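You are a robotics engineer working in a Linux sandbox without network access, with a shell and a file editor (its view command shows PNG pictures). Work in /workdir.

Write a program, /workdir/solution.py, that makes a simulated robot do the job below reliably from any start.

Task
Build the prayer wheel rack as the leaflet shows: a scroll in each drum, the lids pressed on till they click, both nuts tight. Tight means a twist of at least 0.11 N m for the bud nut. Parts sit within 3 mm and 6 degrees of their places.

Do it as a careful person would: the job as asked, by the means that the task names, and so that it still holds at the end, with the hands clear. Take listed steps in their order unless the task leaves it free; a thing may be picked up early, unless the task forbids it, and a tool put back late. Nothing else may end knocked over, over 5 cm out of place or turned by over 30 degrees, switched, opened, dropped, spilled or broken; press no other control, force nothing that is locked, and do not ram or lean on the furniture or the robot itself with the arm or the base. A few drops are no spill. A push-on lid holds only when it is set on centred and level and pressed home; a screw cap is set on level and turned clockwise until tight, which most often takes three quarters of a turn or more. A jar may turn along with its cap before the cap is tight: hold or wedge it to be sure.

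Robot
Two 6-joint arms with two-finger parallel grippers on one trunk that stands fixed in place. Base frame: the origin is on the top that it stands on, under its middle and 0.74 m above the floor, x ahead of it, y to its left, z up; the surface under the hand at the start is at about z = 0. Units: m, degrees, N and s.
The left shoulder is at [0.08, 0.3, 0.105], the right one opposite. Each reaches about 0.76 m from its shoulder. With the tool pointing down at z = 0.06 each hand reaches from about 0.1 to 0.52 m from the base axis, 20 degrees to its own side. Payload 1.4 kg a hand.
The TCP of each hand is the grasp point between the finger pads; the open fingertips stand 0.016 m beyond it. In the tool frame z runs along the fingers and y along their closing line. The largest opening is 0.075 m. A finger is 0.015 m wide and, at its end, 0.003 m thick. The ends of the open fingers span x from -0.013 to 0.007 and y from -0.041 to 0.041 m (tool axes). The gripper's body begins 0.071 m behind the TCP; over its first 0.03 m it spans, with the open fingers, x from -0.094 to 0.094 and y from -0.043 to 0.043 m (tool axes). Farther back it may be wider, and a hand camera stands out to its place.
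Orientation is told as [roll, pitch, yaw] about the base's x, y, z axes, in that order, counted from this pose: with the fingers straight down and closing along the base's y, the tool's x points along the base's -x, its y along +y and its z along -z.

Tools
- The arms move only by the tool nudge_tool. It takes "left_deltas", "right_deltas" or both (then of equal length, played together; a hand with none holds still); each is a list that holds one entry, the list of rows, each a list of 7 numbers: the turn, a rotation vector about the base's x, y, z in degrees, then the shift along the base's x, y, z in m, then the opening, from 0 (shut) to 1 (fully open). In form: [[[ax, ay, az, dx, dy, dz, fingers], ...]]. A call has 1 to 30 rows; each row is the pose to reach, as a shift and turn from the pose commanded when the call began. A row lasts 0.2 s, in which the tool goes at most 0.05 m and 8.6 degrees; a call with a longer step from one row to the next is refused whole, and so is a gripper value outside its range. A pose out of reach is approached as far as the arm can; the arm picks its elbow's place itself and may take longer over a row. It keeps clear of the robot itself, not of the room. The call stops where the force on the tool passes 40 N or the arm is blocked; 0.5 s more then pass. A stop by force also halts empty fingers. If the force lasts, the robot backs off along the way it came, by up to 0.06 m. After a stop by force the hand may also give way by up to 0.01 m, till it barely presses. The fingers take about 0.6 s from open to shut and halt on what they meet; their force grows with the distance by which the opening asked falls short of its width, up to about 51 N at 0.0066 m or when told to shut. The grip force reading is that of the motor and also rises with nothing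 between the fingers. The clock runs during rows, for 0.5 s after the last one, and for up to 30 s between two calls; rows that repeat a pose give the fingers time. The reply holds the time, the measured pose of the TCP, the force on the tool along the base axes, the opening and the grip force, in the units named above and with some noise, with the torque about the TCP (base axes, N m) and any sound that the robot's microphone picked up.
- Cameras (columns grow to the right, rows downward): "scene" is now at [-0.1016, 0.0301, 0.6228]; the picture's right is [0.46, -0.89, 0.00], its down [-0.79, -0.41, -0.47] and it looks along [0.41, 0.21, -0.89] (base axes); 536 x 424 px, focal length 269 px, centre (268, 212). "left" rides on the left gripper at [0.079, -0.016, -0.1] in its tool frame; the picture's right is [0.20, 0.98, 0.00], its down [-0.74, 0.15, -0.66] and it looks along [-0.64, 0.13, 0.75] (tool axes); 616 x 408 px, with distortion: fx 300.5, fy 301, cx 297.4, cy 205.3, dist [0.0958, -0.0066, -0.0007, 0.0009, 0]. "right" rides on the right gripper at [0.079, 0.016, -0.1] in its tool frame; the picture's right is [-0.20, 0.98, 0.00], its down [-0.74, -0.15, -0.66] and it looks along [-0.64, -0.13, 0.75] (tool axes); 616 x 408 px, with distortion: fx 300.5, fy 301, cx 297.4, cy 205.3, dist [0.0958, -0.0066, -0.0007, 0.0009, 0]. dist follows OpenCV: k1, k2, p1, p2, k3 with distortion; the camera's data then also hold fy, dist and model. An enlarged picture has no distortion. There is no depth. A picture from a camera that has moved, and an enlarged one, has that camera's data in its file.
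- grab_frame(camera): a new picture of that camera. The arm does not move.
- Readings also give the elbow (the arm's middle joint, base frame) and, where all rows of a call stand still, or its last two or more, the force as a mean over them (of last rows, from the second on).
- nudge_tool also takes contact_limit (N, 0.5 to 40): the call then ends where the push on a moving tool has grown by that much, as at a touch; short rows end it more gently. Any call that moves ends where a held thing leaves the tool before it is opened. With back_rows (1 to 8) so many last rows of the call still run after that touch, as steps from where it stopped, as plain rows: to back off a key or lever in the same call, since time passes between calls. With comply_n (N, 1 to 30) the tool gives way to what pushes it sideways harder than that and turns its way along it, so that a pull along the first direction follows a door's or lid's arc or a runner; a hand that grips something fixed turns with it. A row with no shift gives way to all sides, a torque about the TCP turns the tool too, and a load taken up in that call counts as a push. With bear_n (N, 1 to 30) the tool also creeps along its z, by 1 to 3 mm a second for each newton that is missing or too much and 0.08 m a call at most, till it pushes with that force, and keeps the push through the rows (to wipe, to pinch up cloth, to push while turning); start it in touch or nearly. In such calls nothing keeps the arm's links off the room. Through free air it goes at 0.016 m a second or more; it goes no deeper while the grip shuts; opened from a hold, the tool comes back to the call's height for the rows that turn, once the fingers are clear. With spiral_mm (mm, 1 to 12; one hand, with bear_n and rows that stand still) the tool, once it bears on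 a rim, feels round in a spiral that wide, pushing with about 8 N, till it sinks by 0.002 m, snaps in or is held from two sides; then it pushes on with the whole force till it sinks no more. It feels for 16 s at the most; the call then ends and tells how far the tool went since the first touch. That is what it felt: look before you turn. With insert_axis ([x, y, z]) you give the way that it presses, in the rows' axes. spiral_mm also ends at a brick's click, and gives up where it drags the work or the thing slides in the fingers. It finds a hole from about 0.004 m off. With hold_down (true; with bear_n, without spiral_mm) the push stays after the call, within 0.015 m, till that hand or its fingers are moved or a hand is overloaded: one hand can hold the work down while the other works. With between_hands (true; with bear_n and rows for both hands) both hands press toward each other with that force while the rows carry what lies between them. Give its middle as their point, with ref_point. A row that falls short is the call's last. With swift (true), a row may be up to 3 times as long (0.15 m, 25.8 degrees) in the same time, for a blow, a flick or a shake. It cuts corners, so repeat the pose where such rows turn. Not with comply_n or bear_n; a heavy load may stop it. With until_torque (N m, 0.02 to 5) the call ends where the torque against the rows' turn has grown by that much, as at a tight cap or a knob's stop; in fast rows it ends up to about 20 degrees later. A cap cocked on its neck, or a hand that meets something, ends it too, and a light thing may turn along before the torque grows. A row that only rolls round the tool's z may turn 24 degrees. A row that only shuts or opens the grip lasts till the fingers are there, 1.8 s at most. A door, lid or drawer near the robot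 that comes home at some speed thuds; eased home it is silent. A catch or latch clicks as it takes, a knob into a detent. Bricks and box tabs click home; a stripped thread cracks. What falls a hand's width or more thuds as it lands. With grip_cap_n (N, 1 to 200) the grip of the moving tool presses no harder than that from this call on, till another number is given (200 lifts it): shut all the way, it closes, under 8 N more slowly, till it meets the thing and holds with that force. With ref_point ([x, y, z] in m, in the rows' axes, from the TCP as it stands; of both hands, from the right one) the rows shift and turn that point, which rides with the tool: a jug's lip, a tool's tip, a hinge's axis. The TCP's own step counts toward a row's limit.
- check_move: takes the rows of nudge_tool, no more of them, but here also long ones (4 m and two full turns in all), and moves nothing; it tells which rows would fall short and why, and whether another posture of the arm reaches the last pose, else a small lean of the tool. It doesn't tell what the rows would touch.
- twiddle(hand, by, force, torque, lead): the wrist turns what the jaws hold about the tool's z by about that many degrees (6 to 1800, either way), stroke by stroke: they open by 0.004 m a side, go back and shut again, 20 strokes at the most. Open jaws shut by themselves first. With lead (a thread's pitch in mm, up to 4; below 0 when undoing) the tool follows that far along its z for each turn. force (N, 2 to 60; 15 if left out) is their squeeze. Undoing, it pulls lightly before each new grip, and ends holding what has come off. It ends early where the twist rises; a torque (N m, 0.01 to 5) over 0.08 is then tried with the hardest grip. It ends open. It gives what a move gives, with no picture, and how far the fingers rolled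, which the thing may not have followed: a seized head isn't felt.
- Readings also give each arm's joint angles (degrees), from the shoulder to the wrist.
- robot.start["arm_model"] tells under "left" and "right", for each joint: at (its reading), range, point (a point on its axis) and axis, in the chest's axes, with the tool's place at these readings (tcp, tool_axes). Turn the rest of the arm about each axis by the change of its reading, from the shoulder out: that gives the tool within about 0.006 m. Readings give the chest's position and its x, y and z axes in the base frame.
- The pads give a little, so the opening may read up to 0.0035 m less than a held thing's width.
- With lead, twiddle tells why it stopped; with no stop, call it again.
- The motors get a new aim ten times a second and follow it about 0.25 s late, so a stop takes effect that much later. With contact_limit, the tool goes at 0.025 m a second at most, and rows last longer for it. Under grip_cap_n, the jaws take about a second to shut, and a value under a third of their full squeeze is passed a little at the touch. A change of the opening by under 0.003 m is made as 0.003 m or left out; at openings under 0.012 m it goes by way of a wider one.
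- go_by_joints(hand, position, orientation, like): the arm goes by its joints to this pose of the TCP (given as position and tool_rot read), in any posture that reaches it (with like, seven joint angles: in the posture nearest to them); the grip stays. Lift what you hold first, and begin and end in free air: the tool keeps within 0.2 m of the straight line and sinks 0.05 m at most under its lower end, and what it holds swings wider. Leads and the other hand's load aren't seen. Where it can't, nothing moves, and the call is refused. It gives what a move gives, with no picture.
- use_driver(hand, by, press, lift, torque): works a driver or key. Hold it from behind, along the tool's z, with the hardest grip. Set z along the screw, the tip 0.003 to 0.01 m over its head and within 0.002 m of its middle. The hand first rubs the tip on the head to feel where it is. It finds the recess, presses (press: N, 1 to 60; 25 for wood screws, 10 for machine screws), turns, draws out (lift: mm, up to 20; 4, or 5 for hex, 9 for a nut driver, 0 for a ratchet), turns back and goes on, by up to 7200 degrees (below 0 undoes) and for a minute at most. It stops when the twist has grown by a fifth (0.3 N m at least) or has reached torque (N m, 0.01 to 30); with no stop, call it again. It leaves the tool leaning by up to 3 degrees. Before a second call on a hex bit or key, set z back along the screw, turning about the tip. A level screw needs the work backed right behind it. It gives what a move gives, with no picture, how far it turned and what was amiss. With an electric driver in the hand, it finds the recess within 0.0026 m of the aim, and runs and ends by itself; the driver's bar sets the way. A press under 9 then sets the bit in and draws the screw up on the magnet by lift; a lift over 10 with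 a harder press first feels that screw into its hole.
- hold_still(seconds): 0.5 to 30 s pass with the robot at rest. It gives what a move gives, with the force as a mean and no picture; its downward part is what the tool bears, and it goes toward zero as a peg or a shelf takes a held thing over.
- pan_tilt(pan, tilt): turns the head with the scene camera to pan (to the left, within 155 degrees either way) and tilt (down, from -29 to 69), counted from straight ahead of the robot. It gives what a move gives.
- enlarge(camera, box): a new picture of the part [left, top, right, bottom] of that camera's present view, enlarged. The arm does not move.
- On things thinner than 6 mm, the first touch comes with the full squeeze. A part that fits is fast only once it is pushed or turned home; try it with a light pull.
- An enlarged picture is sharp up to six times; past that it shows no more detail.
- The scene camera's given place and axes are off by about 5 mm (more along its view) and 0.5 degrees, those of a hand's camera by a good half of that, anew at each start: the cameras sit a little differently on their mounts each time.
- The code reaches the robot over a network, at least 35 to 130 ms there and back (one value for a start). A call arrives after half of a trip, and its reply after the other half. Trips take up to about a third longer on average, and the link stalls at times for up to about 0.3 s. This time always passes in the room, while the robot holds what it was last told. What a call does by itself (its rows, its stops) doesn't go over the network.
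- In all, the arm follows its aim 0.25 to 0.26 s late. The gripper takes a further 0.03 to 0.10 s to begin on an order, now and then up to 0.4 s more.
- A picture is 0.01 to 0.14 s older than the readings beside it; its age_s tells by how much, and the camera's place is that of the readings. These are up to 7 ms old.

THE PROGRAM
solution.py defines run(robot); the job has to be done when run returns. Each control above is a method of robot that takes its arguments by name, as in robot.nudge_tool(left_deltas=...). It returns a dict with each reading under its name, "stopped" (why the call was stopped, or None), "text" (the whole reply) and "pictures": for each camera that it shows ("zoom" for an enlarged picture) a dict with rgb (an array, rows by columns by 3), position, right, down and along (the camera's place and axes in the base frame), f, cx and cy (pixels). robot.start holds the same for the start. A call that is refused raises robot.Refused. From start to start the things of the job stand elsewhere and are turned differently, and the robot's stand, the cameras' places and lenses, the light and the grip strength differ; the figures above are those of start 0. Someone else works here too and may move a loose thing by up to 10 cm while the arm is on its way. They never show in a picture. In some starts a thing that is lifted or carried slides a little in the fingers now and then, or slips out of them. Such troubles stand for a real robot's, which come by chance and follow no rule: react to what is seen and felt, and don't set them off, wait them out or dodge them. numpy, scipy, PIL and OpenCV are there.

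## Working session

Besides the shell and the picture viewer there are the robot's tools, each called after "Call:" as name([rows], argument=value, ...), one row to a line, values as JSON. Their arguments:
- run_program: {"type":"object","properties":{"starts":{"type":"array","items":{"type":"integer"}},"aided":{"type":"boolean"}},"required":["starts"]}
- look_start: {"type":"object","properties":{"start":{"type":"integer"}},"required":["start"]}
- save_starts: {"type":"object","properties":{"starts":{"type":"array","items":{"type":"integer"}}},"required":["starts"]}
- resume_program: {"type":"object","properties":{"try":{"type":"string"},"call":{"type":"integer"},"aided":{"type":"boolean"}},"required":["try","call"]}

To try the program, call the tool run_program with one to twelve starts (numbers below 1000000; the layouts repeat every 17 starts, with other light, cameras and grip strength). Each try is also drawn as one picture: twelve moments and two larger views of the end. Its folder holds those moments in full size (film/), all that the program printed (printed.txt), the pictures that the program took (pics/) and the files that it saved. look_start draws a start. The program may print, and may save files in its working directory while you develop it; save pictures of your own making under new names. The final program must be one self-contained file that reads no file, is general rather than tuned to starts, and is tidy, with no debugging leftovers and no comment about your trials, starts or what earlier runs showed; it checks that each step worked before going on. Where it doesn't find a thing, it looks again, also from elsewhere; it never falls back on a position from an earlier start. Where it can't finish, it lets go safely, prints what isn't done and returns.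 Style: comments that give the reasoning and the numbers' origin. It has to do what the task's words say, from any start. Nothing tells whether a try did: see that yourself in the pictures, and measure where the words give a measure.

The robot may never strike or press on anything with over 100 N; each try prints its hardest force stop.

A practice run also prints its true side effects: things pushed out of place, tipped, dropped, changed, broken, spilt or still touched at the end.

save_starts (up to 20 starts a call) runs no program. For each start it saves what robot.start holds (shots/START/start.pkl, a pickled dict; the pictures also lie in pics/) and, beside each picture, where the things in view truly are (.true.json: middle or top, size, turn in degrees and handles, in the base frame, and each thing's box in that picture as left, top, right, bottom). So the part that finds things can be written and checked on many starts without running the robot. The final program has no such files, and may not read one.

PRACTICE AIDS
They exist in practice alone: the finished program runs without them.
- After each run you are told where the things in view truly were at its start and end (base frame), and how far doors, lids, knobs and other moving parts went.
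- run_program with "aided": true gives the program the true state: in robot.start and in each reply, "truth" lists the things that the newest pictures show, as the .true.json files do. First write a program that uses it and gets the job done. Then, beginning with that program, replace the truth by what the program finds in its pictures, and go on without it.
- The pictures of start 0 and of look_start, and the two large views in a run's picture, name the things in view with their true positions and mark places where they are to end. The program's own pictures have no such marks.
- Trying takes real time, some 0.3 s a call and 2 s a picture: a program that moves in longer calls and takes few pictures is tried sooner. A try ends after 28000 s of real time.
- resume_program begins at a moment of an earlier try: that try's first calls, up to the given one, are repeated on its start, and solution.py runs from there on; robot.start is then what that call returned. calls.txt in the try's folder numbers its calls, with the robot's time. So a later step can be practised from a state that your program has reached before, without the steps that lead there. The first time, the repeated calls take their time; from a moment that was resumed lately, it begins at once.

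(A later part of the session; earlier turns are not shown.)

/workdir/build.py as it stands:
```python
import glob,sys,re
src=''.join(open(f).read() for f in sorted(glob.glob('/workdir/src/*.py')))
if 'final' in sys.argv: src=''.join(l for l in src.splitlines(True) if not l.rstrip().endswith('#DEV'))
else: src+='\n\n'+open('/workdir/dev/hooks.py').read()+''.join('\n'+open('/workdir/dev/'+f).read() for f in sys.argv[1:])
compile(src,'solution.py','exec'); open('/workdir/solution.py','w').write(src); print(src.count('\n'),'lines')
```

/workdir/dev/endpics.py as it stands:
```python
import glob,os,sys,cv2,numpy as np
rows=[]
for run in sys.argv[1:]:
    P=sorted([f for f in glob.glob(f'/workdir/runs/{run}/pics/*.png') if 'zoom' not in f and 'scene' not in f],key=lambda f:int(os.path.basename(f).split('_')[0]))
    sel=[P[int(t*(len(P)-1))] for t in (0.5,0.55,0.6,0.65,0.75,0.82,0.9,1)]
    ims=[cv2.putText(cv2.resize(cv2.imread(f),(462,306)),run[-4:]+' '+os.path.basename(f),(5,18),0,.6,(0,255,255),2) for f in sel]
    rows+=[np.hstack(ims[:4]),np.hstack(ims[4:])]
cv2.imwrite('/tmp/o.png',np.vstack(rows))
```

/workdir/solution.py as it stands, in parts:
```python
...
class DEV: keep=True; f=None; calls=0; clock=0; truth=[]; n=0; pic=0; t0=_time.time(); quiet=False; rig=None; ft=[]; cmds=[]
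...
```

```bash
cd /workdir; python build.py final; python dev/lint.py | head -3; cp -r src bak/src_058; cp solution.py bak/final_058.py; md5sum solution.py; grep -c "DEV\|truth" solution.py; diff bak/final_054.py solution.py; python dev/endpics.py 056_start4091 056_start4092 056_start4095
```

```text
2621 lines
unused local hides 334 {'eye', 'grow'}
undefined set()
long []
979253b38cc3ad16da4d2a27ccece4ed  solution.py
0
990a991,993
> # The likeness by which something new counts as a part. Parts score 1.2 to 1.9; what only resembles
> # one, as does the yellow powder in a jar or a drum's rim, up to 1.1.
> ALIKE = 1.15
1342c1345
<         return score > 1.0 and self.adopt(view, *match)
---
>         return score > ALIKE and self.adopt(view, *match)
1961a1965,1972
> def visit(rig, point, distances=(0.3, 0.42)):
>     """Bring a hand to where its camera looks down on a point, and tell which arm that is.
>     From 0.3 m on, the fingers stay clear even of a jar that stands there."""
>     arm, posture = vantage(rig, point, distances, lambda cameras: coverage(cameras, point[None])[:, 0])
>     travel(rig, arm, posture)
>     return arm
> 
> 
2105c2116,2122
<     """Draw a part that is out of reach nearer with the loose rail, and lay the rail back."""
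---
>     """Draw a part that is out of reach nearer with the loose rail, and lay the rail back.
>     The stroke is made blind, so a hand's camera has to confirm first that it is that part."""
>     view = rig.picture(visit(rig, part.middle()))
>     rig.observe_landmarks(view)
>     if not any(match[0] > ALIKE for match in rig.rests_seen(rig.closer(view, part.middle(), 0.06), part)):
>         rig.lose(part)
>         raise Setback(f"what seemed a {part.name} from afar isn't confirmed from nearer")
2379,2385d2395
< def visit(rig, point):
<     """Bring a hand to where its camera looks down on a point, and tell which arm that is."""
<     arm, posture = vantage(rig, point, (0.22, 0.3), lambda cameras: coverage(cameras, point[None])[:, 0])
<     travel(rig, arm, posture)
<     return arm
< 
< 
2431c2441
<         view = rig.closer(look(rig, visit(rig, top), rig.stand), top - 0.02 * UP, part.size)
---
>         view = rig.closer(look(rig, visit(rig, top, (0.22, 0.3)), rig.stand), top - 0.02 * UP, part.size)
```

View /tmp/o.png

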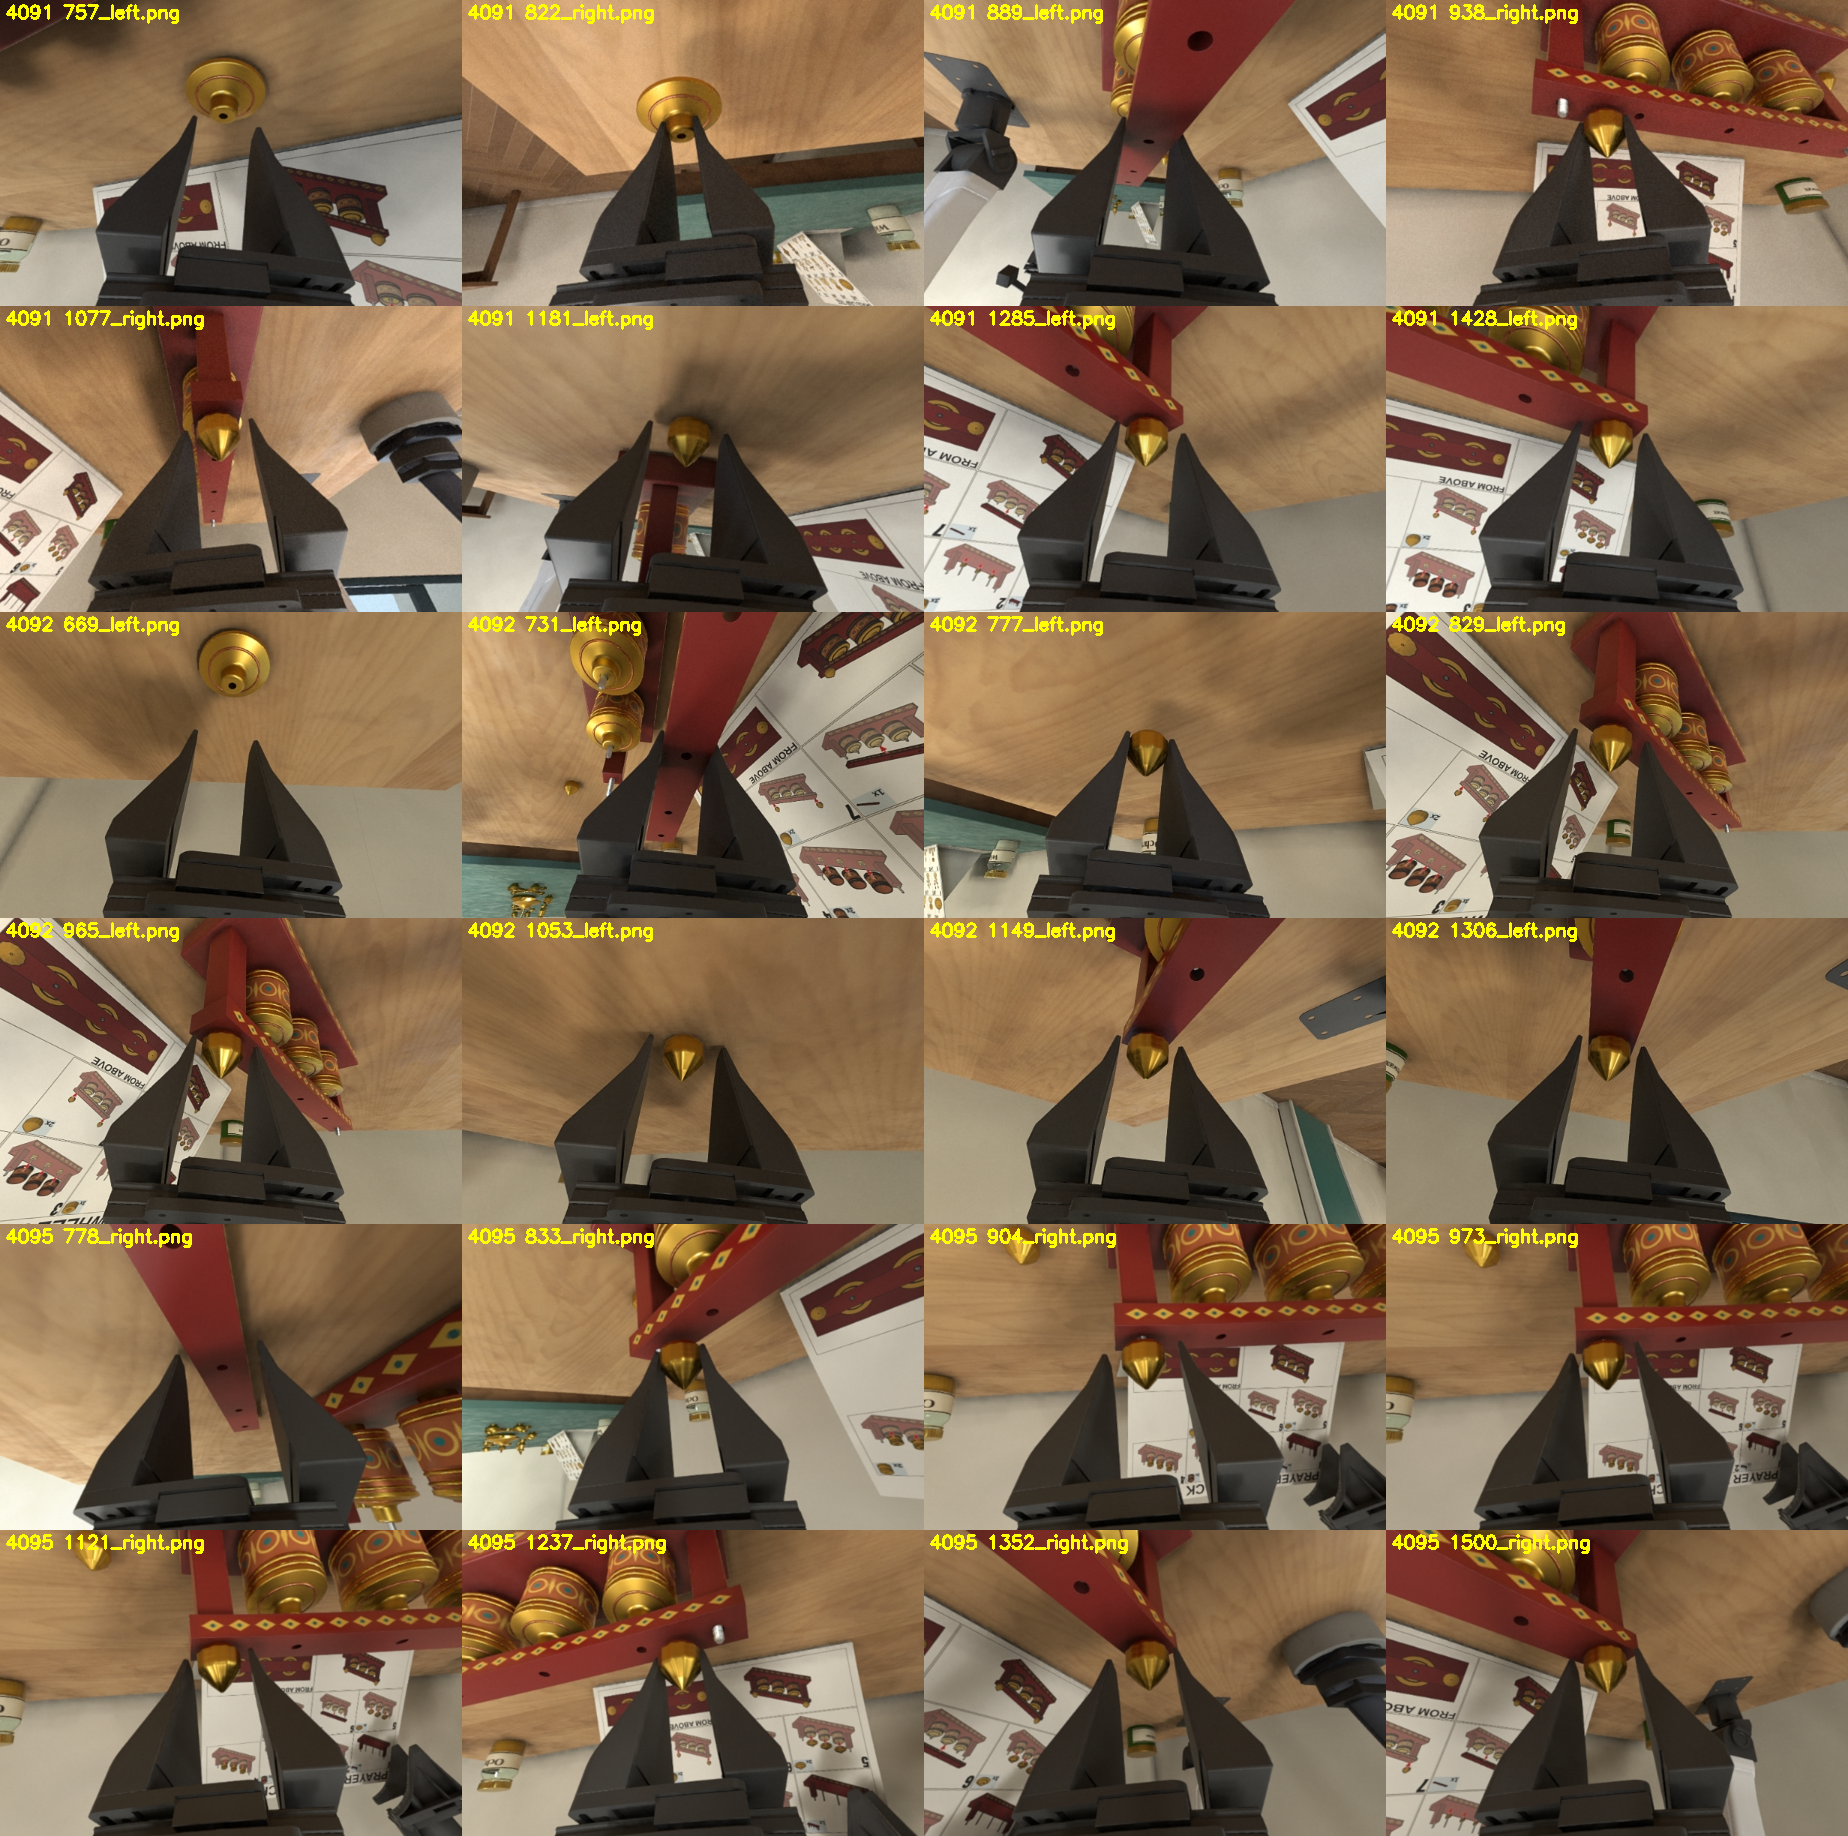

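Call:
run_program(starts=[6133,6136,6128,6129,6123,6122])

```text
start 6133: the program ran to its end; ended at 1205 s after 1391 calls; force stops 0; side effects: none; picture: runs/058_start6133/film.png
truly, at the start (base frame, m): wheel stand middle [0.254, -0.301, 0.066], turned -90.0 degrees; bearing bush middle [0.228, 0.029, 0.005], turned 167.0 degrees; wheel drum middle [0.06, -0.133, 0.024], turned -175.0 degrees; paper scroll middle [0.149, 0.108, 0.019], turned -88.0 degrees; bearing bush middle [0.179, -0.156, 0.005], turned -152.0 degrees; wheel drum middle [0.307, 0.103, 0.024], turned 177.0 degrees; wheel drum middle [0.201, -0.706, 0.024], turned 10.0 degrees; paper scroll middle [0.048, -0.786, 0.019], turned 135.0 degrees; top rail middle [0.382, -0.334, 0.008], turned 79.0 degrees; drum lid middle [0.374, -0.12, 0.013], turned -164.0 degrees; drum lid middle [0.292, -0.858, 0.013], turned 74.0 degrees; drum lid middle [0.176, -0.621, 0.013], turned 6.0 degrees; bud nut middle [0.437, -0.033, 0.014], turned -18.0 degrees; lid middle [0.585, 0.21, 0.065], turned -90.0 degrees; beeswax tin middle [0.585, 0.21, 0.035], turned -90.0 degrees; leaflet middle [0.611, -0.428, 0.133], turned -85.0 degrees
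truly, at the end (base frame, m): wheel stand middle [0.253, -0.301, 0.066], turned -90.0 degrees; wheel drum middle [0.253, -0.301, 0.059], turned 130.0 degrees; wheel drum middle [0.254, -0.225, 0.059], turned 170.0 degrees; wheel drum middle [0.253, -0.377, 0.059], turned 28.0 degrees; top rail middle [0.254, -0.3, 0.114], turned 90.0 degrees; drum lid middle [0.253, -0.377, 0.09], turned 153.0 degrees; drum lid middle [0.254, -0.225, 0.09], turned -161.0 degrees; drum lid middle [0.253, -0.301, 0.09], turned 107.0 degrees; bud nut middle [0.253, -0.429, 0.135], turned -82.0 degrees; bud nut middle [0.254, -0.173, 0.135], turned 145.0 degrees; lid middle [0.585, 0.21, 0.065], turned -90.0 degrees; beeswax tin middle [0.585, 0.21, 0.035], turned -90.0 degrees; leaflet middle [0.611, -0.428, 0.133], turned -85.0 degrees
nut: the right arm stopped: stopped in row 18 (right hand): the held thing left the tool; the commanded pose is now the measured one
nut: tight at 0.20 N m
nut: tight at 0.22 N m
The rack is built.

start 6136: the program ran to its end; ended at 1345 s after 1568 calls; force stops 0; side effects: none; picture: runs/058_start6136/film.png
truly, at the start (base frame, m): wheel stand middle [0.456, -0.239, 0.066], turned -47.0 degrees; bearing bush middle [0.358, -0.074, 0.005], turned 33.0 degrees; wheel drum middle [0.185, -0.052, 0.024], turned 60.0 degrees; paper scroll middle [0.057, -0.125, 0.019], turned -88.0 degrees; bearing bush middle [0.273, -0.042, 0.005], turned -82.0 degrees; wheel drum middle [0.428, -0.05, 0.024], turned -76.0 degrees; paper scroll middle [0.333, -0.37, 0.019], turned -31.0 degrees; bearing bush middle [0.63, -0.291, 0.005], turned -160.0 degrees; wheel drum middle [0.708, -0.567, 0.024], turned -121.0 degrees; paper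 scroll middle [0.462, -0.521, 0.019], turned -133.0 degrees; top rail middle [0.381, -0.28, 0.008], turned -45.0 degrees; drum lid middle [0.248, 0.018, 0.013], turned 48.0 degrees; drum lid middle [0.539, -0.471, 0.013], turned 101.0 degrees; drum lid middle [0.653, -0.432, 0.013], turned -85.0 degrees; bud nut middle [0.265, -0.358, 0.014], turned -35.0 degrees; lid middle [0.265, 0.35, 0.065], turned -45.0 degrees
truly, at the end (base frame, m): wheel stand middle [0.456, -0.24, 0.066], turned -47.0 degrees; bearing bush middle [0.456, -0.239, 0.031], turned 34.0 degrees; wheel drum middle [0.404, -0.183, 0.059], turned -22.0 degrees; wheel drum middle [0.508, -0.295, 0.059], turned -123.0 degrees; paper scroll middle [0.457, -0.24, 0.057], turned -7.0 degrees; bearing bush middle [0.404, -0.184, 0.031], turned -81.0 degrees; wheel drum middle [0.456, -0.239, 0.059], turned -76.0 degrees; paper scroll middle [0.508, -0.295, 0.057], turned -110.0 degrees; top rail middle [0.455, -0.239, 0.114], turned 132.0 degrees; drum lid middle [0.456, -0.239, 0.09], turned 138.0 degrees; drum lid middle [0.508, -0.295, 0.09], turned -83.0 degrees; bud nut middle [0.369, -0.146, 0.135], turned 6.0 degrees; bud nut middle [0.543, -0.334, 0.135], turned -177.0 degrees; lid middle [0.265, 0.35, 0.065], turned -45.0 degrees; beeswax tin middle [0.265, 0.35, 0.035], turned -45.0 degrees
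bush: the right arm stopped: stopped in row 6 (right hand): the held thing left the tool; the commanded pose is now the measured one
nut: tight at 0.23 N m
nut: tight at 0.22 N m
The rack is built.

start 6128: the program ran to its end; ended at 1776 s after 1936 calls; force stops 0; side effects: none; picture: runs/058_start6128/film.png
truly, at the start (base frame, m): wheel stand middle [0.44, -0.235, 0.066], turned -49.0 degrees; bearing bush middle [0.43, -0.105, 0.005], turned 169.0 degrees; wheel drum middle [-0.072, -0.083, 0.024], turned -138.0 degrees; paper scroll middle [0.029, -0.142, 0.019], turned 66.0 degrees; bearing bush middle [0.404, -0.021, 0.005], turned -45.0 degrees; wheel drum middle [0.179, -0.06, 0.024], turned -73.0 degrees; paper scroll middle [0.583, -0.437, 0.019], turned 102.0 degrees; wheel drum middle [0.668, -0.67, 0.024], turned 79.0 degrees; paper scroll middle [0.513, -0.482, 0.019], turned 47.0 degrees; top rail middle [0.275, -0.387, 0.008], turned 10.0 degrees; drum lid middle [0.257, 0.112, 0.013], turned 32.0 degrees; drum lid middle [0.684, -0.543, 0.013], turned -97.0 degrees; drum lid middle [0.652, -0.311, 0.013], turned -178.0 degrees; bud nut middle [0.271, -0.112, 0.014], turned 104.0 degrees; bud nut middle [0.419, -0.426, 0.014], turned 46.0 degrees; lid middle [0.265, 0.35, 0.065], turned -45.0 degrees
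truly, at the end (base frame, m): wheel stand middle [0.44, -0.235, 0.066], turned -49.0 degrees; bearing bush middle [0.391, -0.178, 0.031], turned 142.0 degrees; wheel drum middle [0.441, -0.235, 0.059], turned -168.0 degrees; wheel drum middle [0.391, -0.178, 0.059], turned -147.0 degrees; wheel drum middle [0.491, -0.293, 0.059], turned 95.0 degrees; top rail middle [0.44, -0.235, 0.114], turned -49.0 degrees; drum lid middle [0.391, -0.178, 0.09], turned -4.0 degrees; drum lid middle [0.491, -0.293, 0.09], turned -73.0 degrees; drum lid middle [0.441, -0.235, 0.09], turned -133.0 degrees; bud nut middle [0.356, -0.139, 0.135], turned 59.0 degrees; bud nut middle [0.525, -0.332, 0.135], turned -178.0 degrees; lid middle [0.265, 0.35, 0.065], turned -45.0 degrees; beeswax tin middle [0.265, 0.35, 0.035], turned -45.0 degrees
drum: the right arm fell short
drum: the right arm fell short
drum: the right arm stopped: stopped in row 5 (right hand): the held thing left the tool; the commanded pose is now the measured one
drum: the right hand doesn't come to rest at the drum
lid: the right arm stopped: stopped in row 3 (right hand): the arm was blocked; the commanded pose is now the measured one
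rail: the right hand doesn't come to rest at the rail
nut: tight at 0.24 N m
nut: the right arm stopped: stopped in row 5 (right hand): the held thing left the tool; the commanded pose is now the measured one
nut: tight at 0.20 N m
The rack is built.

start 6129: the program ran to its end; ended at 1208 s after 1337 calls; force stops 0; side effects: none; picture: runs/058_start6129/film.png
truly, at the start (base frame, m): wheel stand middle [0.324, 0.155, 0.066], turned -163.0 degrees; bearing bush middle [0.259, 0.327, 0.005], turned 81.0 degrees; bearing bush middle [-0.002, 0.458, 0.005], turned -173.0 degrees; wheel drum middle [0.452, 0.339, 0.024], turned -170.0 degrees; paper scroll middle [0.363, -0.201, 0.019], turned -70.0 degrees; bearing bush middle [0.206, -0.298, 0.005], turned -87.0 degrees; wheel drum middle [0.119, -0.141, 0.024], turned -134.0 degrees; top rail middle [0.12, 0.077, 0.008], turned 92.0 degrees; drum lid middle [0.157, 0.305, 0.013], turned 135.0 degrees; drum lid middle [0.297, -0.039, 0.013], turned -62.0 degrees; drum lid middle [0.392, -0.366, 0.013], turned -1.0 degrees; bud nut middle [0.295, 0.422, 0.014], turned -104.0 degrees; bud nut middle [0.264, -0.186, 0.014], turned 67.0 degrees; lid middle [0.635, -0.43, 0.104], turned -90.0 degrees; lid middle [0.545, -0.53, 0.104], turned -90.0 degrees; ochre jar middle [0.635, -0.43, 0.054], turned -90.0 degrees
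truly, at the end (base frame, m): wheel stand middle [0.324, 0.156, 0.066], turned -163.0 degrees; wheel drum middle [0.324, 0.155, 0.059], turned -83.0 degrees; wheel drum middle [0.251, 0.134, 0.059], turned -178.0 degrees; wheel drum middle [0.397, 0.177, 0.059], turned -46.0 degrees; top rail middle [0.323, 0.155, 0.114], turned -163.0 degrees; drum lid middle [0.324, 0.155, 0.09], turned 176.0 degrees; drum lid middle [0.397, 0.177, 0.09], turned -33.0 degrees; drum lid middle [0.251, 0.134, 0.09], turned 74.0 degrees; bud nut middle [0.201, 0.119, 0.135], turned 167.0 degrees; bud nut middle [0.446, 0.192, 0.135], turned 133.0 degrees; lid middle [0.545, -0.53, 0.104], turned -90.0 degrees; cinnabar jar middle [0.545, -0.53, 0.054], turned -90.0 degrees; lid middle [0.585, 0.61, 0.065], turned -90.0 degrees
nut: tight at 0.20 N m
nut: tight at 0.30 N m
The rack is built.

start 6123: the program ran to its end; ended at 1336 s after 1412 calls; force stops 0; side effects: none; picture: runs/058_start6123/film.png
truly, at the start (base frame, m): wheel stand middle [0.297, -0.235, 0.066], turned -90.0 degrees; bearing bush middle [0.376, -0.192, 0.005], turned 137.0 degrees; wheel drum middle [0.355, -0.027, 0.024], turned -137.0 degrees; paper scroll middle [0.342, 0.115, 0.019], turned -10.0 degrees; bearing bush middle [0.435, -0.002, 0.005], turned -71.0 degrees; wheel drum middle [0.469, -0.187, 0.024], turned 49.0 degrees; paper scroll middle [0.096, -0.165, 0.019], turned 37.0 degrees; wheel drum middle [0.101, -0.489, 0.024], turned -111.0 degrees; paper scroll middle [0.409, -0.489, 0.019], turned 164.0 degrees; top rail middle [0.207, -0.225, 0.008], turned -95.0 degrees; drum lid middle [0.171, 0.084, 0.013], turned 148.0 degrees; drum lid middle [0.357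, -0.587, 0.013], turned -15.0 degrees; drum lid middle [0.252, -0.664, 0.013], turned -65.0 degrees; bud nut middle [0.057, -0.061, 0.014], turned 114.0 degrees; bud nut middle [0.15, -0.672, 0.014], turned 157.0 degrees; lid middle [0.585, 0.31, 0.065], turned -90.0 degrees
truly, at the end (base frame, m): wheel stand middle [0.297, -0.235, 0.066], turned -90.0 degrees; wheel drum middle [0.297, -0.235, 0.059], turned -155.0 degrees; wheel drum middle [0.298, -0.311, 0.059], turned 43.0 degrees; paper scroll middle [0.298, -0.159, 0.057], turned 81.0 degrees; wheel drum middle [0.298, -0.159, 0.059], turned 64.0 degrees; paper scroll middle [0.297, -0.236, 0.057], turned -154.0 degrees; top rail middle [0.297, -0.236, 0.114], turned -90.0 degrees; drum lid middle [0.298, -0.311, 0.09], turned 70.0 degrees; drum lid middle [0.297, -0.235, 0.09], turned 39.0 degrees; drum lid middle [0.298, -0.159, 0.09], turned 26.0 degrees; bud nut middle [0.298, -0.363, 0.135], turned -57.0 degrees; bud nut middle [0.297, -0.107, 0.135], turned -88.0 degrees; lid middle [0.585, 0.31, 0.065], turned -90.0 degrees; beeswax tin middle [0.585, 0.31, 0.035], turned -90.0 degrees
bush: the bush isn't made out from close by
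nut: tight at 0.27 N m
nut: tight at 0.30 N m
The rack is built.

start 6122: the program ran to its end; ended at 1127 s after 1229 calls; force stops 0; side effects: none; picture: runs/058_start6122/film.png
truly, at the start (base frame, m): wheel stand middle [0.29, -0.23, 0.066], turned -90.0 degrees; bearing bush middle [0.08, -0.088, 0.005], turned 145.0 degrees; wheel drum middle [0.129, -0.163, 0.024], turned 11.0 degrees; paper scroll middle [0.398, -0.124, 0.019], turned 126.0 degrees; bearing bush middle [0.374, 0.187, 0.005], turned -33.0 degrees; wheel drum middle [0.242, -0.011, 0.024], turned 130.0 degrees; paper scroll middle [0.334, -0.604, 0.019], turned 180.0 degrees; bearing bush middle [0.412, -0.23, 0.005], turned 46.0 degrees; wheel drum middle [0.349, -0.507, 0.024], turned -57.0 degrees; paper scroll middle [0.317, -0.43, 0.019], turned -20.0 degrees; top rail middle [0.202, -0.236, 0.008], turned -85.0 degrees; drum lid middle [0.184, 0.106, 0.013], turned 73.0 degrees; drum lid middle [0.037, -0.56, 0.013], turned -60.0 degrees; drum lid middle [0.163, -0.574, 0.013], turned -35.0 degrees; bud nut middle [0.315, 0.106, 0.014], turned 118.0 degrees; leaflet middle [0.575, -0.248, 0.133], turned -98.0 degrees
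truly, at the end (base frame, m): wheel stand middle [0.29, -0.23, 0.066], turned -90.0 degrees; wheel drum middle [0.29, -0.306, 0.059], turned 65.0 degrees; wheel drum middle [0.29, -0.23, 0.059], turned 64.0 degrees; wheel drum middle [0.29, -0.154, 0.059], turned 45.0 degrees; top rail middle [0.289, -0.23, 0.114], turned -90.0 degrees; drum lid middle [0.29, -0.306, 0.09], turned -17.0 degrees; drum lid middle [0.29, -0.23, 0.09], turned 53.0 degrees; drum lid middle [0.29, -0.154, 0.09], turned 66.0 degrees; bud nut middle [0.29, -0.358, 0.135], turned 46.0 degrees; bud nut middle [0.29, -0.102, 0.135], turned -168.0 degrees; lid middle [0.585, 0.31, 0.065], turned -90.0 degrees; beeswax tin middle [0.585, 0.31, 0.035], turned -90.0 degrees
nut: tight at 0.24 N m
nut: tight at 0.19 N m
The rack is built.
```

```bash
cd /workdir; python dev/endpics.py 058_start6136; cp /tmp/o.png /tmp/o1.png; ls runs/058_start6128/pics | grep scene.png | sort -n | tr '\n' ' '; echo; ls runs/058_start6123/pics | grep scene.png | sort -n | tr '\n' ' '
```

```text
000_scene.png 006_scene.png 012_scene.png 017_scene.png 029_scene.png 048_scene.png 068_scene.png 089_scene.png 319_scene.png 324_scene.png 332_scene.png 378_scene.png 382_scene.png 391_scene.png 450_scene.png 456_scene.png 465_scene.png 592_scene.png 595_scene.png 605_scene.png 971_scene.png 976_scene.png 985_scene.png 1109_scene.png 1112_scene.png 1121_scene.png 1482_scene.png 1490_scene.png 1499_scene.png 
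000_scene.png 005_scene.png 010_scene.png 016_scene.png 029_scene.png 043_scene.png 067_scene.png 088_scene.png 174_scene.png 180_scene.png 188_scene.png 
```

View /tmp/o1.png

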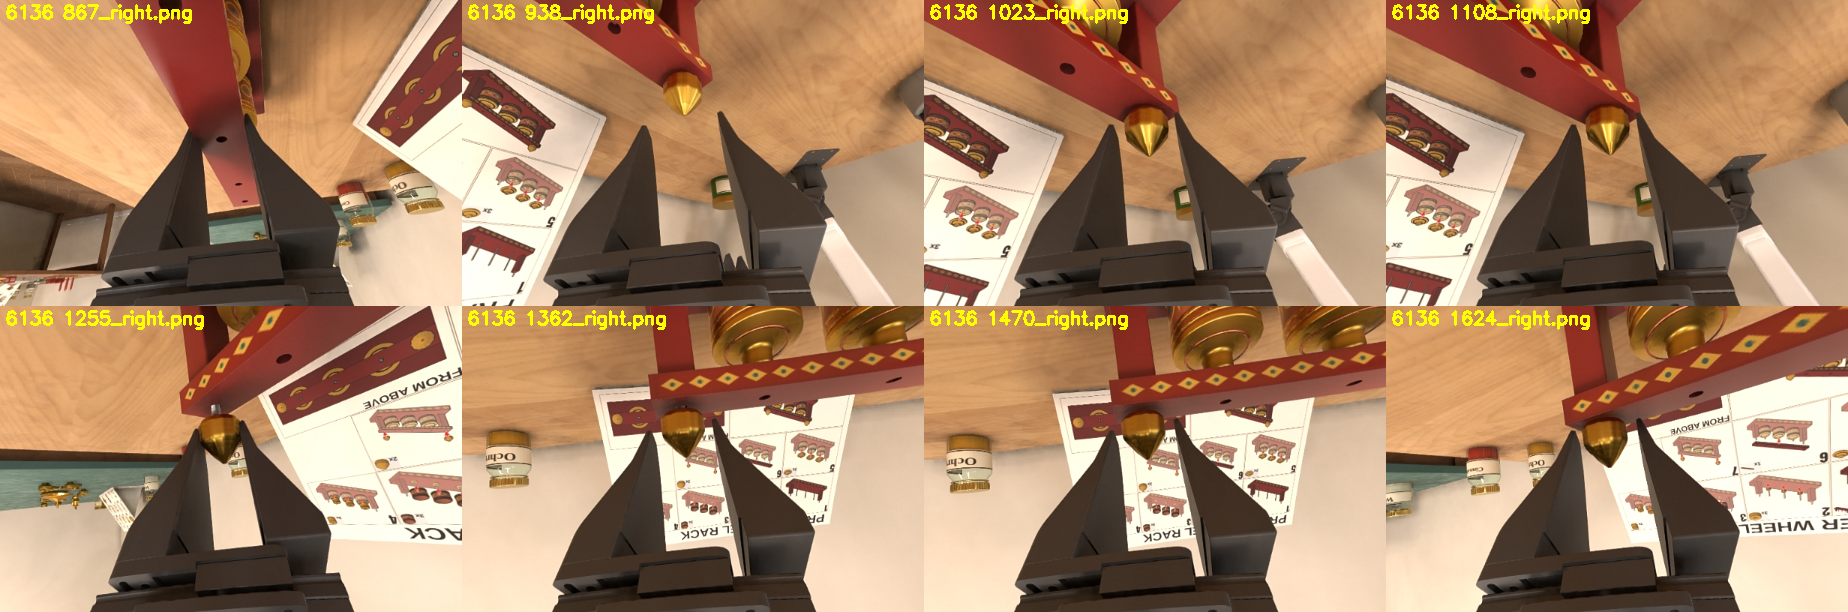

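```bash
cd /workdir; python - <<'E'
import cv2,numpy as np,glob,os
def pick(run,lo,hi,n,kinds=('right','left')):
    fs=sorted([f for f in glob.glob(f'runs/{run}/pics/*.png') if lo<=int(os.path.basename(f).split('_')[0])<=hi and any(k in f for k in kinds)],key=lambda f:int(os.path.basename(f).split('_')[0]))
    return fs[-n:]
fs=pick('058_start6136',895,915,4)+pick('058_start6128',930,970,4)+pick('058_start6128',986,1012,4)
ims=[]
for f in fs:
    im=cv2.resize(cv2.imread(f),(462,306)); cv2.putText(im,f[14:18]+' '+os.path.basename(f),(4,16),0,0.55,(0,255,255),2); ims.append(im)
ims+=[ims[0]*0]*(-len(ims)%4)
cv2.imwrite('/tmp/o.png',np.vstack([np.hstack(ims[i:i+4]) for i in range(0,len(ims),4)]))
E
awk '$1>=925 && $1<=965' runs/058_start6128/calls.txt | tr '\n' ';'; grep -n "PRESSES" src/*.py | head -3; grep -n -A28 "    def send" src/d_arm.py | grep -v DEV
```

```text
925 761.0 s enlarge;926 761.3 s enlarge;927 761.7 s enlarge;928 763.8 s pan_tilt;929 764.0 s grab_frame;930 764.1 s enlarge;931 764.4 s enlarge;932 764.7 s enlarge;933 765.0 s enlarge;934 765.3 s enlarge;935 765.6 s enlarge;936 766.0 s enlarge;937 768.2 s pan_tilt;938 768.4 s grab_frame;939 768.7 s enlarge;940 769.0 s enlarge;941 769.8 s check_move;942 770.0 s check_move;943 774.0 s nudge_tool;944 774.2 s grab_frame;945 774.5 s enlarge;946 774.9 s check_move;947 776.5 s nudge_tool;948 776.7 s grab_frame;949 777.2 s enlarge;950 777.5 s check_move;951 778.9 s nudge_tool;952 779.1 s grab_frame;953 779.6 s enlarge;954 781.5 s nudge_tool;955 781.8 s check_move;956 782.8 s nudge_tool;957 783.2 s check_move;958 784.4 s nudge_tool;959 784.8 s check_move;960 786.0 s nudge_tool;961 786.2 s check_move;962 787.4 s nudge_tool;963 788.5 s nudge_tool;964 788.7 s grab_frame;965 789.0 s enlarge;src/c_models.py:11:PRESSES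 = (8, 14, 20, 26, 31, 36)  # N; a lid takes 5 to 25, and the joints' friction some more
src/f_plan.py:191:            Q = Q + arm.bearing(Q, kind.pad, PRESSES[-1])
src/g_skills.py:337:    for force in PRESSES:
235:    def send(self, commands, **options):
236-        """Give joint commands as rows, as far as the robot can follow them; tells if it could. A row
237-        that fell short would leave it unknown from which pose the next ones count."""
238-        commands = self.spaced(np.clip(commands, LIMITS[0] + 0.3, LIMITS[1] - 0.3))
239-        most = 30 if norm(np.array(self.rows(commands))[0, :, :3], axis=1).max() < 170 else 20
240-        for part in np.array_split(commands, (len(commands) + most - 1) // most):
241-            count = self.reachable(part)
242-            if count:
243-                self.nudge(part[:count], **options)
244-            if count < len(part):
245-                self.adrift = True  # it may be that the command isn't where it is taken to be
246-                return False
247-        return True
248-
249-    def lose_track(self):
250-        """Rows count from the last command, and a call that ends early leaves that near the tool."""
251-        self.command, self.told, self.adrift = self.q.copy(), self.reading, True
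252-
253-    def regain_track(self):
254-        """A move by joints goes to an absolute pose, so that the command is known again. Close to
255-        the robot's own body it is refused, and has to wait for the next time."""
256-        if self.adrift:
257-            command = self.q + max(36 - self.q[2], 0) * np.array([0, -0.5, 1, -0.5, 0, 0])  # 1 cm short of full reach
258-            T = forward(self.hand, command)
259-            angles = Rotation.from_matrix((T @ DOWN)[:3, :3]).as_euler("xyz", degrees=True)
260-            with contextlib.suppress(Setback):
261-                self.rig.call("go_by_joints", hand=self.hand, position=T[:3, 3].tolist(),
262-                              orientation=angles.tolist(), like=self.angles)
263-                self.command, self.told, self.adrift = command, T, False
```

View /tmp/o.png

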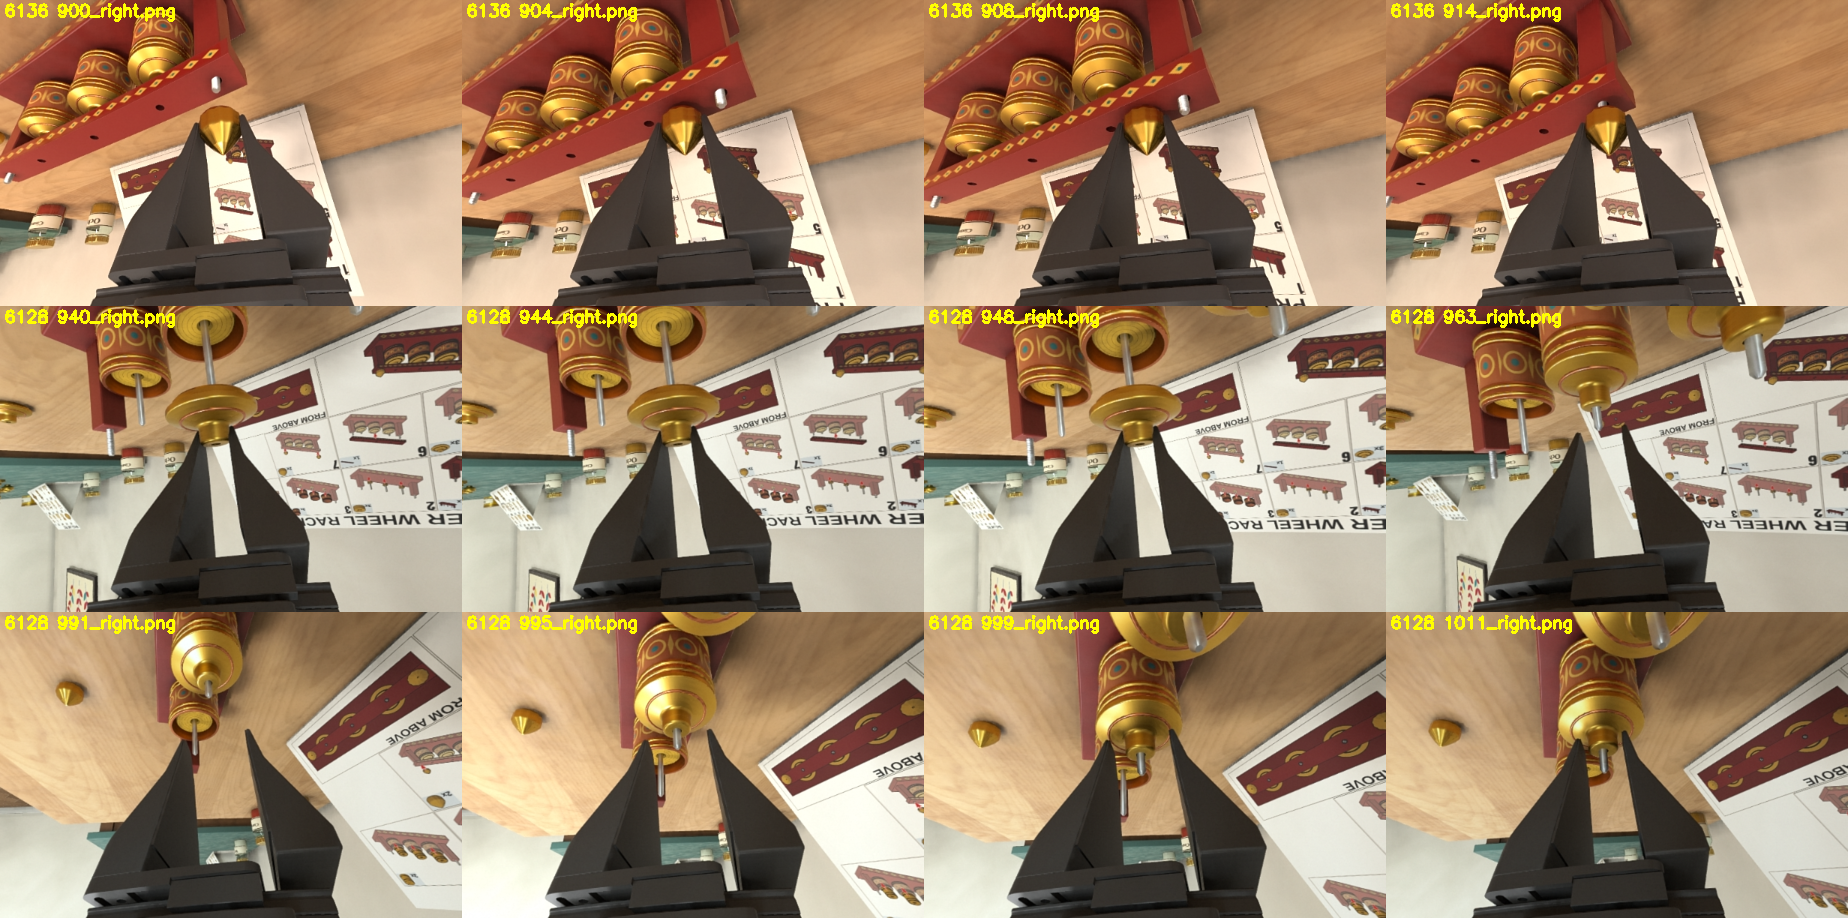

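Call:
run_program(starts=[6120,6124,6135,6134,6132,6125])

```text
start 6120: the program ran to its end; ended at 1093 s after 1244 calls; force stops 0; side effects: none; picture: runs/059_start6120/film.png
truly, at the start (base frame, m): wheel stand middle [0.3, 0.317, 0.066], turned -86.0 degrees; bearing bush middle [0.42, 0.344, 0.005], turned -75.0 degrees; wheel drum middle [0.221, 0.556, 0.024], turned -74.0 degrees; bearing bush middle [0.226, 0.627, 0.005], turned 36.0 degrees; wheel drum middle [0.128, 0.564, 0.024], turned 137.0 degrees; paper scroll middle [0.396, -0.169, 0.019], turned -11.0 degrees; bearing bush middle [0.141, 0.05, 0.005], turned 70.0 degrees; wheel drum middle [0.039, 0.089, 0.024], turned 95.0 degrees; paper scroll middle [0.128, -0.022, 0.019], turned 138.0 degrees; top rail middle [0.193, 0.238, 0.008], turned -94.0 degrees; drum lid middle [0.347, 0.053, 0.013], turned 57.0 degrees; drum lid middle [0.342, -0.09, 0.013], turned 156.0 degrees; bud nut middle [0.338, 0.68, 0.014], turned -168.0 degrees; bud nut middle [0.239, -0.127, 0.014], turned 79.0 degrees; lid middle [0.545, -0.33, 0.104], turned -90.0 degrees; cinnabar jar middle [0.545, -0.33, 0.054], turned -90.0 degrees
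truly, at the end (base frame, m): wheel stand middle [0.3, 0.317, 0.066], turned -86.0 degrees; wheel drum middle [0.305, 0.241, 0.059], turned 3.0 degrees; top rail middle [0.299, 0.318, 0.114], turned 94.0 degrees; drum lid middle [0.294, 0.393, 0.09], turned 24.0 degrees; bud nut middle [0.29, 0.445, 0.135], turned 167.0 degrees; lid middle [0.545, -0.33, 0.104], turned -90.0 degrees; cinnabar jar middle [0.545, -0.33, 0.054], turned -90.0 degrees
nut: tight at 0.34 N m
nut: tight at 0.24 N m
The rack is built.

start 6124: the program ran to its end; ended at 1263 s after 1412 calls; force stops 0; side effects: none; picture: runs/059_start6124/film.png
truly, at the start (base frame, m): wheel stand middle [0.362, -0.205, 0.066], turned -47.0 degrees; bearing bush middle [0.387, -0.111, 0.005], turned -160.0 degrees; wheel drum middle [0.16, -0.015, 0.024], turned -84.0 degrees; paper scroll middle [0.074, 0.072, 0.019], turned 55.0 degrees; bearing bush middle [0.206, -0.273, 0.005], turned 86.0 degrees; wheel drum middle [0.013, -0.175, 0.024], turned -52.0 degrees; paper scroll middle [0.301, -0.39, 0.019], turned -20.0 degrees; wheel drum middle [0.752, -0.379, 0.024], turned 121.0 degrees; paper scroll middle [0.48, -0.173, 0.019], turned -163.0 degrees; top rail middle [0.31, -0.276, 0.008], turned 136.0 degrees; drum lid middle [0.077, -0.058, 0.013], turned 176.0 degrees; drum lid middle [0.658, -0.226, 0.013], turned 98.0 degrees; drum lid middle [0.571, -0.5, 0.013], turned -127.0 degrees; bud nut middle [0.243, -0.036, 0.014], turned 117.0 degrees; bud nut middle [0.656, -0.537, 0.014], turned -126.0 degrees; lid middle [0.194, 0.421, 0.065], turned -45.0 degrees
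truly, at the end (base frame, m): wheel stand middle [0.362, -0.205, 0.066], turned -47.0 degrees; wheel drum middle [0.414, -0.261, 0.059], turned 180.0 degrees; wheel drum middle [0.311, -0.15, 0.059], turned -64.0 degrees; wheel drum middle [0.362, -0.206, 0.059], turned 153.0 degrees; top rail middle [0.361, -0.205, 0.114], turned 133.0 degrees; drum lid middle [0.311, -0.15, 0.09], turned 131.0 degrees; drum lid middle [0.414, -0.261, 0.09], turned 87.0 degrees; drum lid middle [0.362, -0.206, 0.09], turned -92.0 degrees; bud nut middle [0.275, -0.112, 0.135], turned 110.0 degrees; bud nut middle [0.449, -0.299, 0.135], turned -114.0 degrees; beeswax tin middle [0.194, 0.421, 0.035], turned -45.0 degrees
drum: the left arm fell short
nut: tight at 0.20 N m
nut: tight at 0.23 N m
The rack is built.

start 6135: the simulator could not run this start; take another

start 6134: the program ran to its end; ended at 1353 s after 1478 calls; force stops 0; side effects: none; picture: runs/059_start6134/film.png
truly, at the start (base frame, m): wheel stand middle [0.29, 0.27, 0.066], turned -90.0 degrees; bearing bush middle [0.408, 0.277, 0.005], turned 104.0 degrees; wheel drum middle [0.441, 0.518, 0.024], turned 155.0 degrees; paper scroll middle [0.141, 0.776, 0.019], turned 29.0 degrees; bearing bush middle [0.284, 0.557, 0.005], turned 101.0 degrees; wheel drum middle [0.066, 0.503, 0.024], turned -27.0 degrees; paper scroll middle [0.489, -0.169, 0.019], turned 179.0 degrees; bearing bush middle [0.335, -0.044, 0.005], turned 159.0 degrees; wheel drum middle [0.185, -0.156, 0.024], turned -128.0 degrees; paper scroll middle [0.283, 0.067, 0.019], turned 167.0 degrees; top rail middle [0.173, 0.295, 0.008], turned 75.0 degrees; drum lid middle [0.164, 0.659, 0.013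], turned -38.0 degrees; drum lid middle [0.427, 0.152, 0.013], turned 12.0 degrees; drum lid middle [0.284, -0.11, 0.013], turned 12.0 degrees; bud nut middle [0.21, 0.524, 0.014], turned -58.0 degrees; bud nut middle [0.076, 0.12, 0.014], turned -116.0 degrees
truly, at the end (base frame, m): wheel stand middle [0.291, 0.27, 0.066], turned -90.0 degrees; wheel drum middle [0.291, 0.346, 0.059], turned -163.0 degrees; wheel drum middle [0.291, 0.27, 0.059], turned -137.0 degrees; wheel drum middle [0.29, 0.194, 0.059], turned -112.0 degrees; top rail middle [0.291, 0.271, 0.114], turned -90.0 degrees; drum lid middle [0.291, 0.27, 0.09], turned -47.0 degrees; drum lid middle [0.29, 0.194, 0.09], turned 28.0 degrees; drum lid middle [0.291, 0.346, 0.09], turned 90.0 degrees; bud nut middle [0.291, 0.398, 0.135], turned -112.0 degrees; bud nut middle [0.291, 0.142, 0.135], turned -109.0 degrees
bush: the bush isn't where the move was planned
scroll: the left arm stopped: stopped in row 7 (left hand): the held thing left the tool; the commanded pose is now the measured one
lid: the left arm stopped: stopped in row 5 (left hand): the held thing left the tool; the commanded pose is now the measured one
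nut: tight at 0.28 N m
nut: tight at 0.26 N m
The rack is built.

start 6132: the program ran to its end; ended at 1130 s after 1249 calls; force stops 0; side effects: none; picture: runs/059_start6132/film.png
truly, at the start (base frame, m): wheel stand middle [0.325, 0.311, 0.066], turned -74.0 degrees; wheel drum middle [0.13, 0.555, 0.024], turned 6.0 degrees; paper scroll middle [0.123, 0.468, 0.019], turned -66.0 degrees; wheel drum middle [0.27, 0.534, 0.024], turned 74.0 degrees; paper scroll middle [0.198, -0.131, 0.019], turned -99.0 degrees; bearing bush middle [0.141, 0.25, 0.005], turned -35.0 degrees; wheel drum middle [0.366, 0.06, 0.024], turned -76.0 degrees; paper scroll middle [0.288, -0.169, 0.019], turned -157.0 degrees; top rail middle [0.21, 0.279, 0.008], turned -89.0 degrees; drum lid middle [0.184, 0.752, 0.013], turned -90.0 degrees; drum lid middle [0.448, -0.001, 0.013], turned 168.0 degrees; drum lid middle [0.142, 0.05, 0.013], turned -156.0 degrees; bud nut middle [0.297, 0.63, 0.014], turned -2.0 degrees; bud nut middle [0.317, -0.018, 0.014], turned 130.0 degrees; lid middle [0.545, -0.33, 0.104], turned -90.0 degrees; cinnabar jar middle [0.545, -0.33, 0.054], turned -90.0 degrees
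truly, at the end (base frame, m): wheel stand middle [0.325, 0.311, 0.066], turned -74.0 degrees; wheel drum middle [0.346, 0.238, 0.059], turned -128.0 degrees; top rail middle [0.325, 0.31, 0.114], turned -74.0 degrees; drum lid middle [0.304, 0.384, 0.09], turned -140.0 degrees; drum lid middle [0.346, 0.238, 0.09], turned -169.0 degrees; bud nut middle [0.29, 0.434, 0.135], turned -23.0 degrees; lid middle [0.545, -0.33, 0.104], turned -90.0 degrees; cinnabar jar middle [0.545, -0.33, 0.054], turned -90.0 degrees
nut: tight at 0.28 N m
nut: tight at 0.23 N m
The rack is built.

start 6125: the program ran to its end; ended at 1503 s after 1680 calls; force stops 0; side effects: none; picture: runs/059_start6125/film.png
truly, at the start (base frame, m): wheel stand middle [0.296, 0.26, 0.066], turned -87.0 degrees; bearing bush middle [0.088, 0.557, 0.005], turned -52.0 degrees; wheel drum middle [0.385, 0.46, 0.024], turned 3.0 degrees; paper scroll middle [0.208, 0.711, 0.019], turned -178.0 degrees; bearing bush middle [0.272, 0.57, 0.005], turned 166.0 degrees; wheel drum middle [0.249, 0.497, 0.024], turned 40.0 degrees; paper scroll middle [0.205, -0.241, 0.019], turned 119.0 degrees; bearing bush middle [0.147, 0.295, 0.005], turned 165.0 degrees; wheel drum middle [0.258, -0.152, 0.024], turned -146.0 degrees; paper scroll middle [0.17, -0.13, 0.019], turned -152.0 degrees; top rail middle [0.197, 0.27, 0.008], turned -90.0 degrees; drum lid middle [0.27, 0.631, 0.013], turned -91.0 degrees; drum lid middle [0.13, 0.101, 0.013], turned -14.0 degrees; drum lid middle [0.315, 0.045, 0.013], turned -118.0 degrees; bud nut middle [0.109, 0.414, 0.014], turned 139.0 degrees; bud nut middle [0.453, 0.036, 0.014], turned -56.0 degrees
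truly, at the end (base frame, m): wheel stand middle [0.296, 0.26, 0.066], turned -87.0 degrees; wheel drum middle [0.297, 0.26, 0.059], turned -12.0 degrees; wheel drum middle [0.3, 0.184, 0.059], turned -49.0 degrees; wheel drum middle [0.293, 0.336, 0.059], turned 4.0 degrees; top rail middle [0.296, 0.259, 0.114], turned -87.0 degrees; drum lid middle [0.293, 0.336, 0.09], turned -138.0 degrees; drum lid middle [0.297, 0.26, 0.09], turned 78.0 degrees; drum lid middle [0.3, 0.184, 0.09], turned -86.0 degrees; bud nut middle [0.29, 0.388, 0.135], turned -27.0 degrees; bud nut middle [0.303, 0.132, 0.135], turned -55.0 degrees
bush: the left hand doesn't come to rest at the bush
bush: the left arm fell short
bush: the left hand doesn't come to rest at the bush
drum: the left arm stopped: stopped in row 7 (left hand): the held thing left the tool; the commanded pose is now the measured one
rail: the rail isn't where the move was planned
nut: tight at 0.20 N m
nut: tight at 0.24 N m
The rack is built.
```

```bash
cd /workdir; python dev/endpics.py 059_start6120 059_start6132
```

```text
(no output)
```

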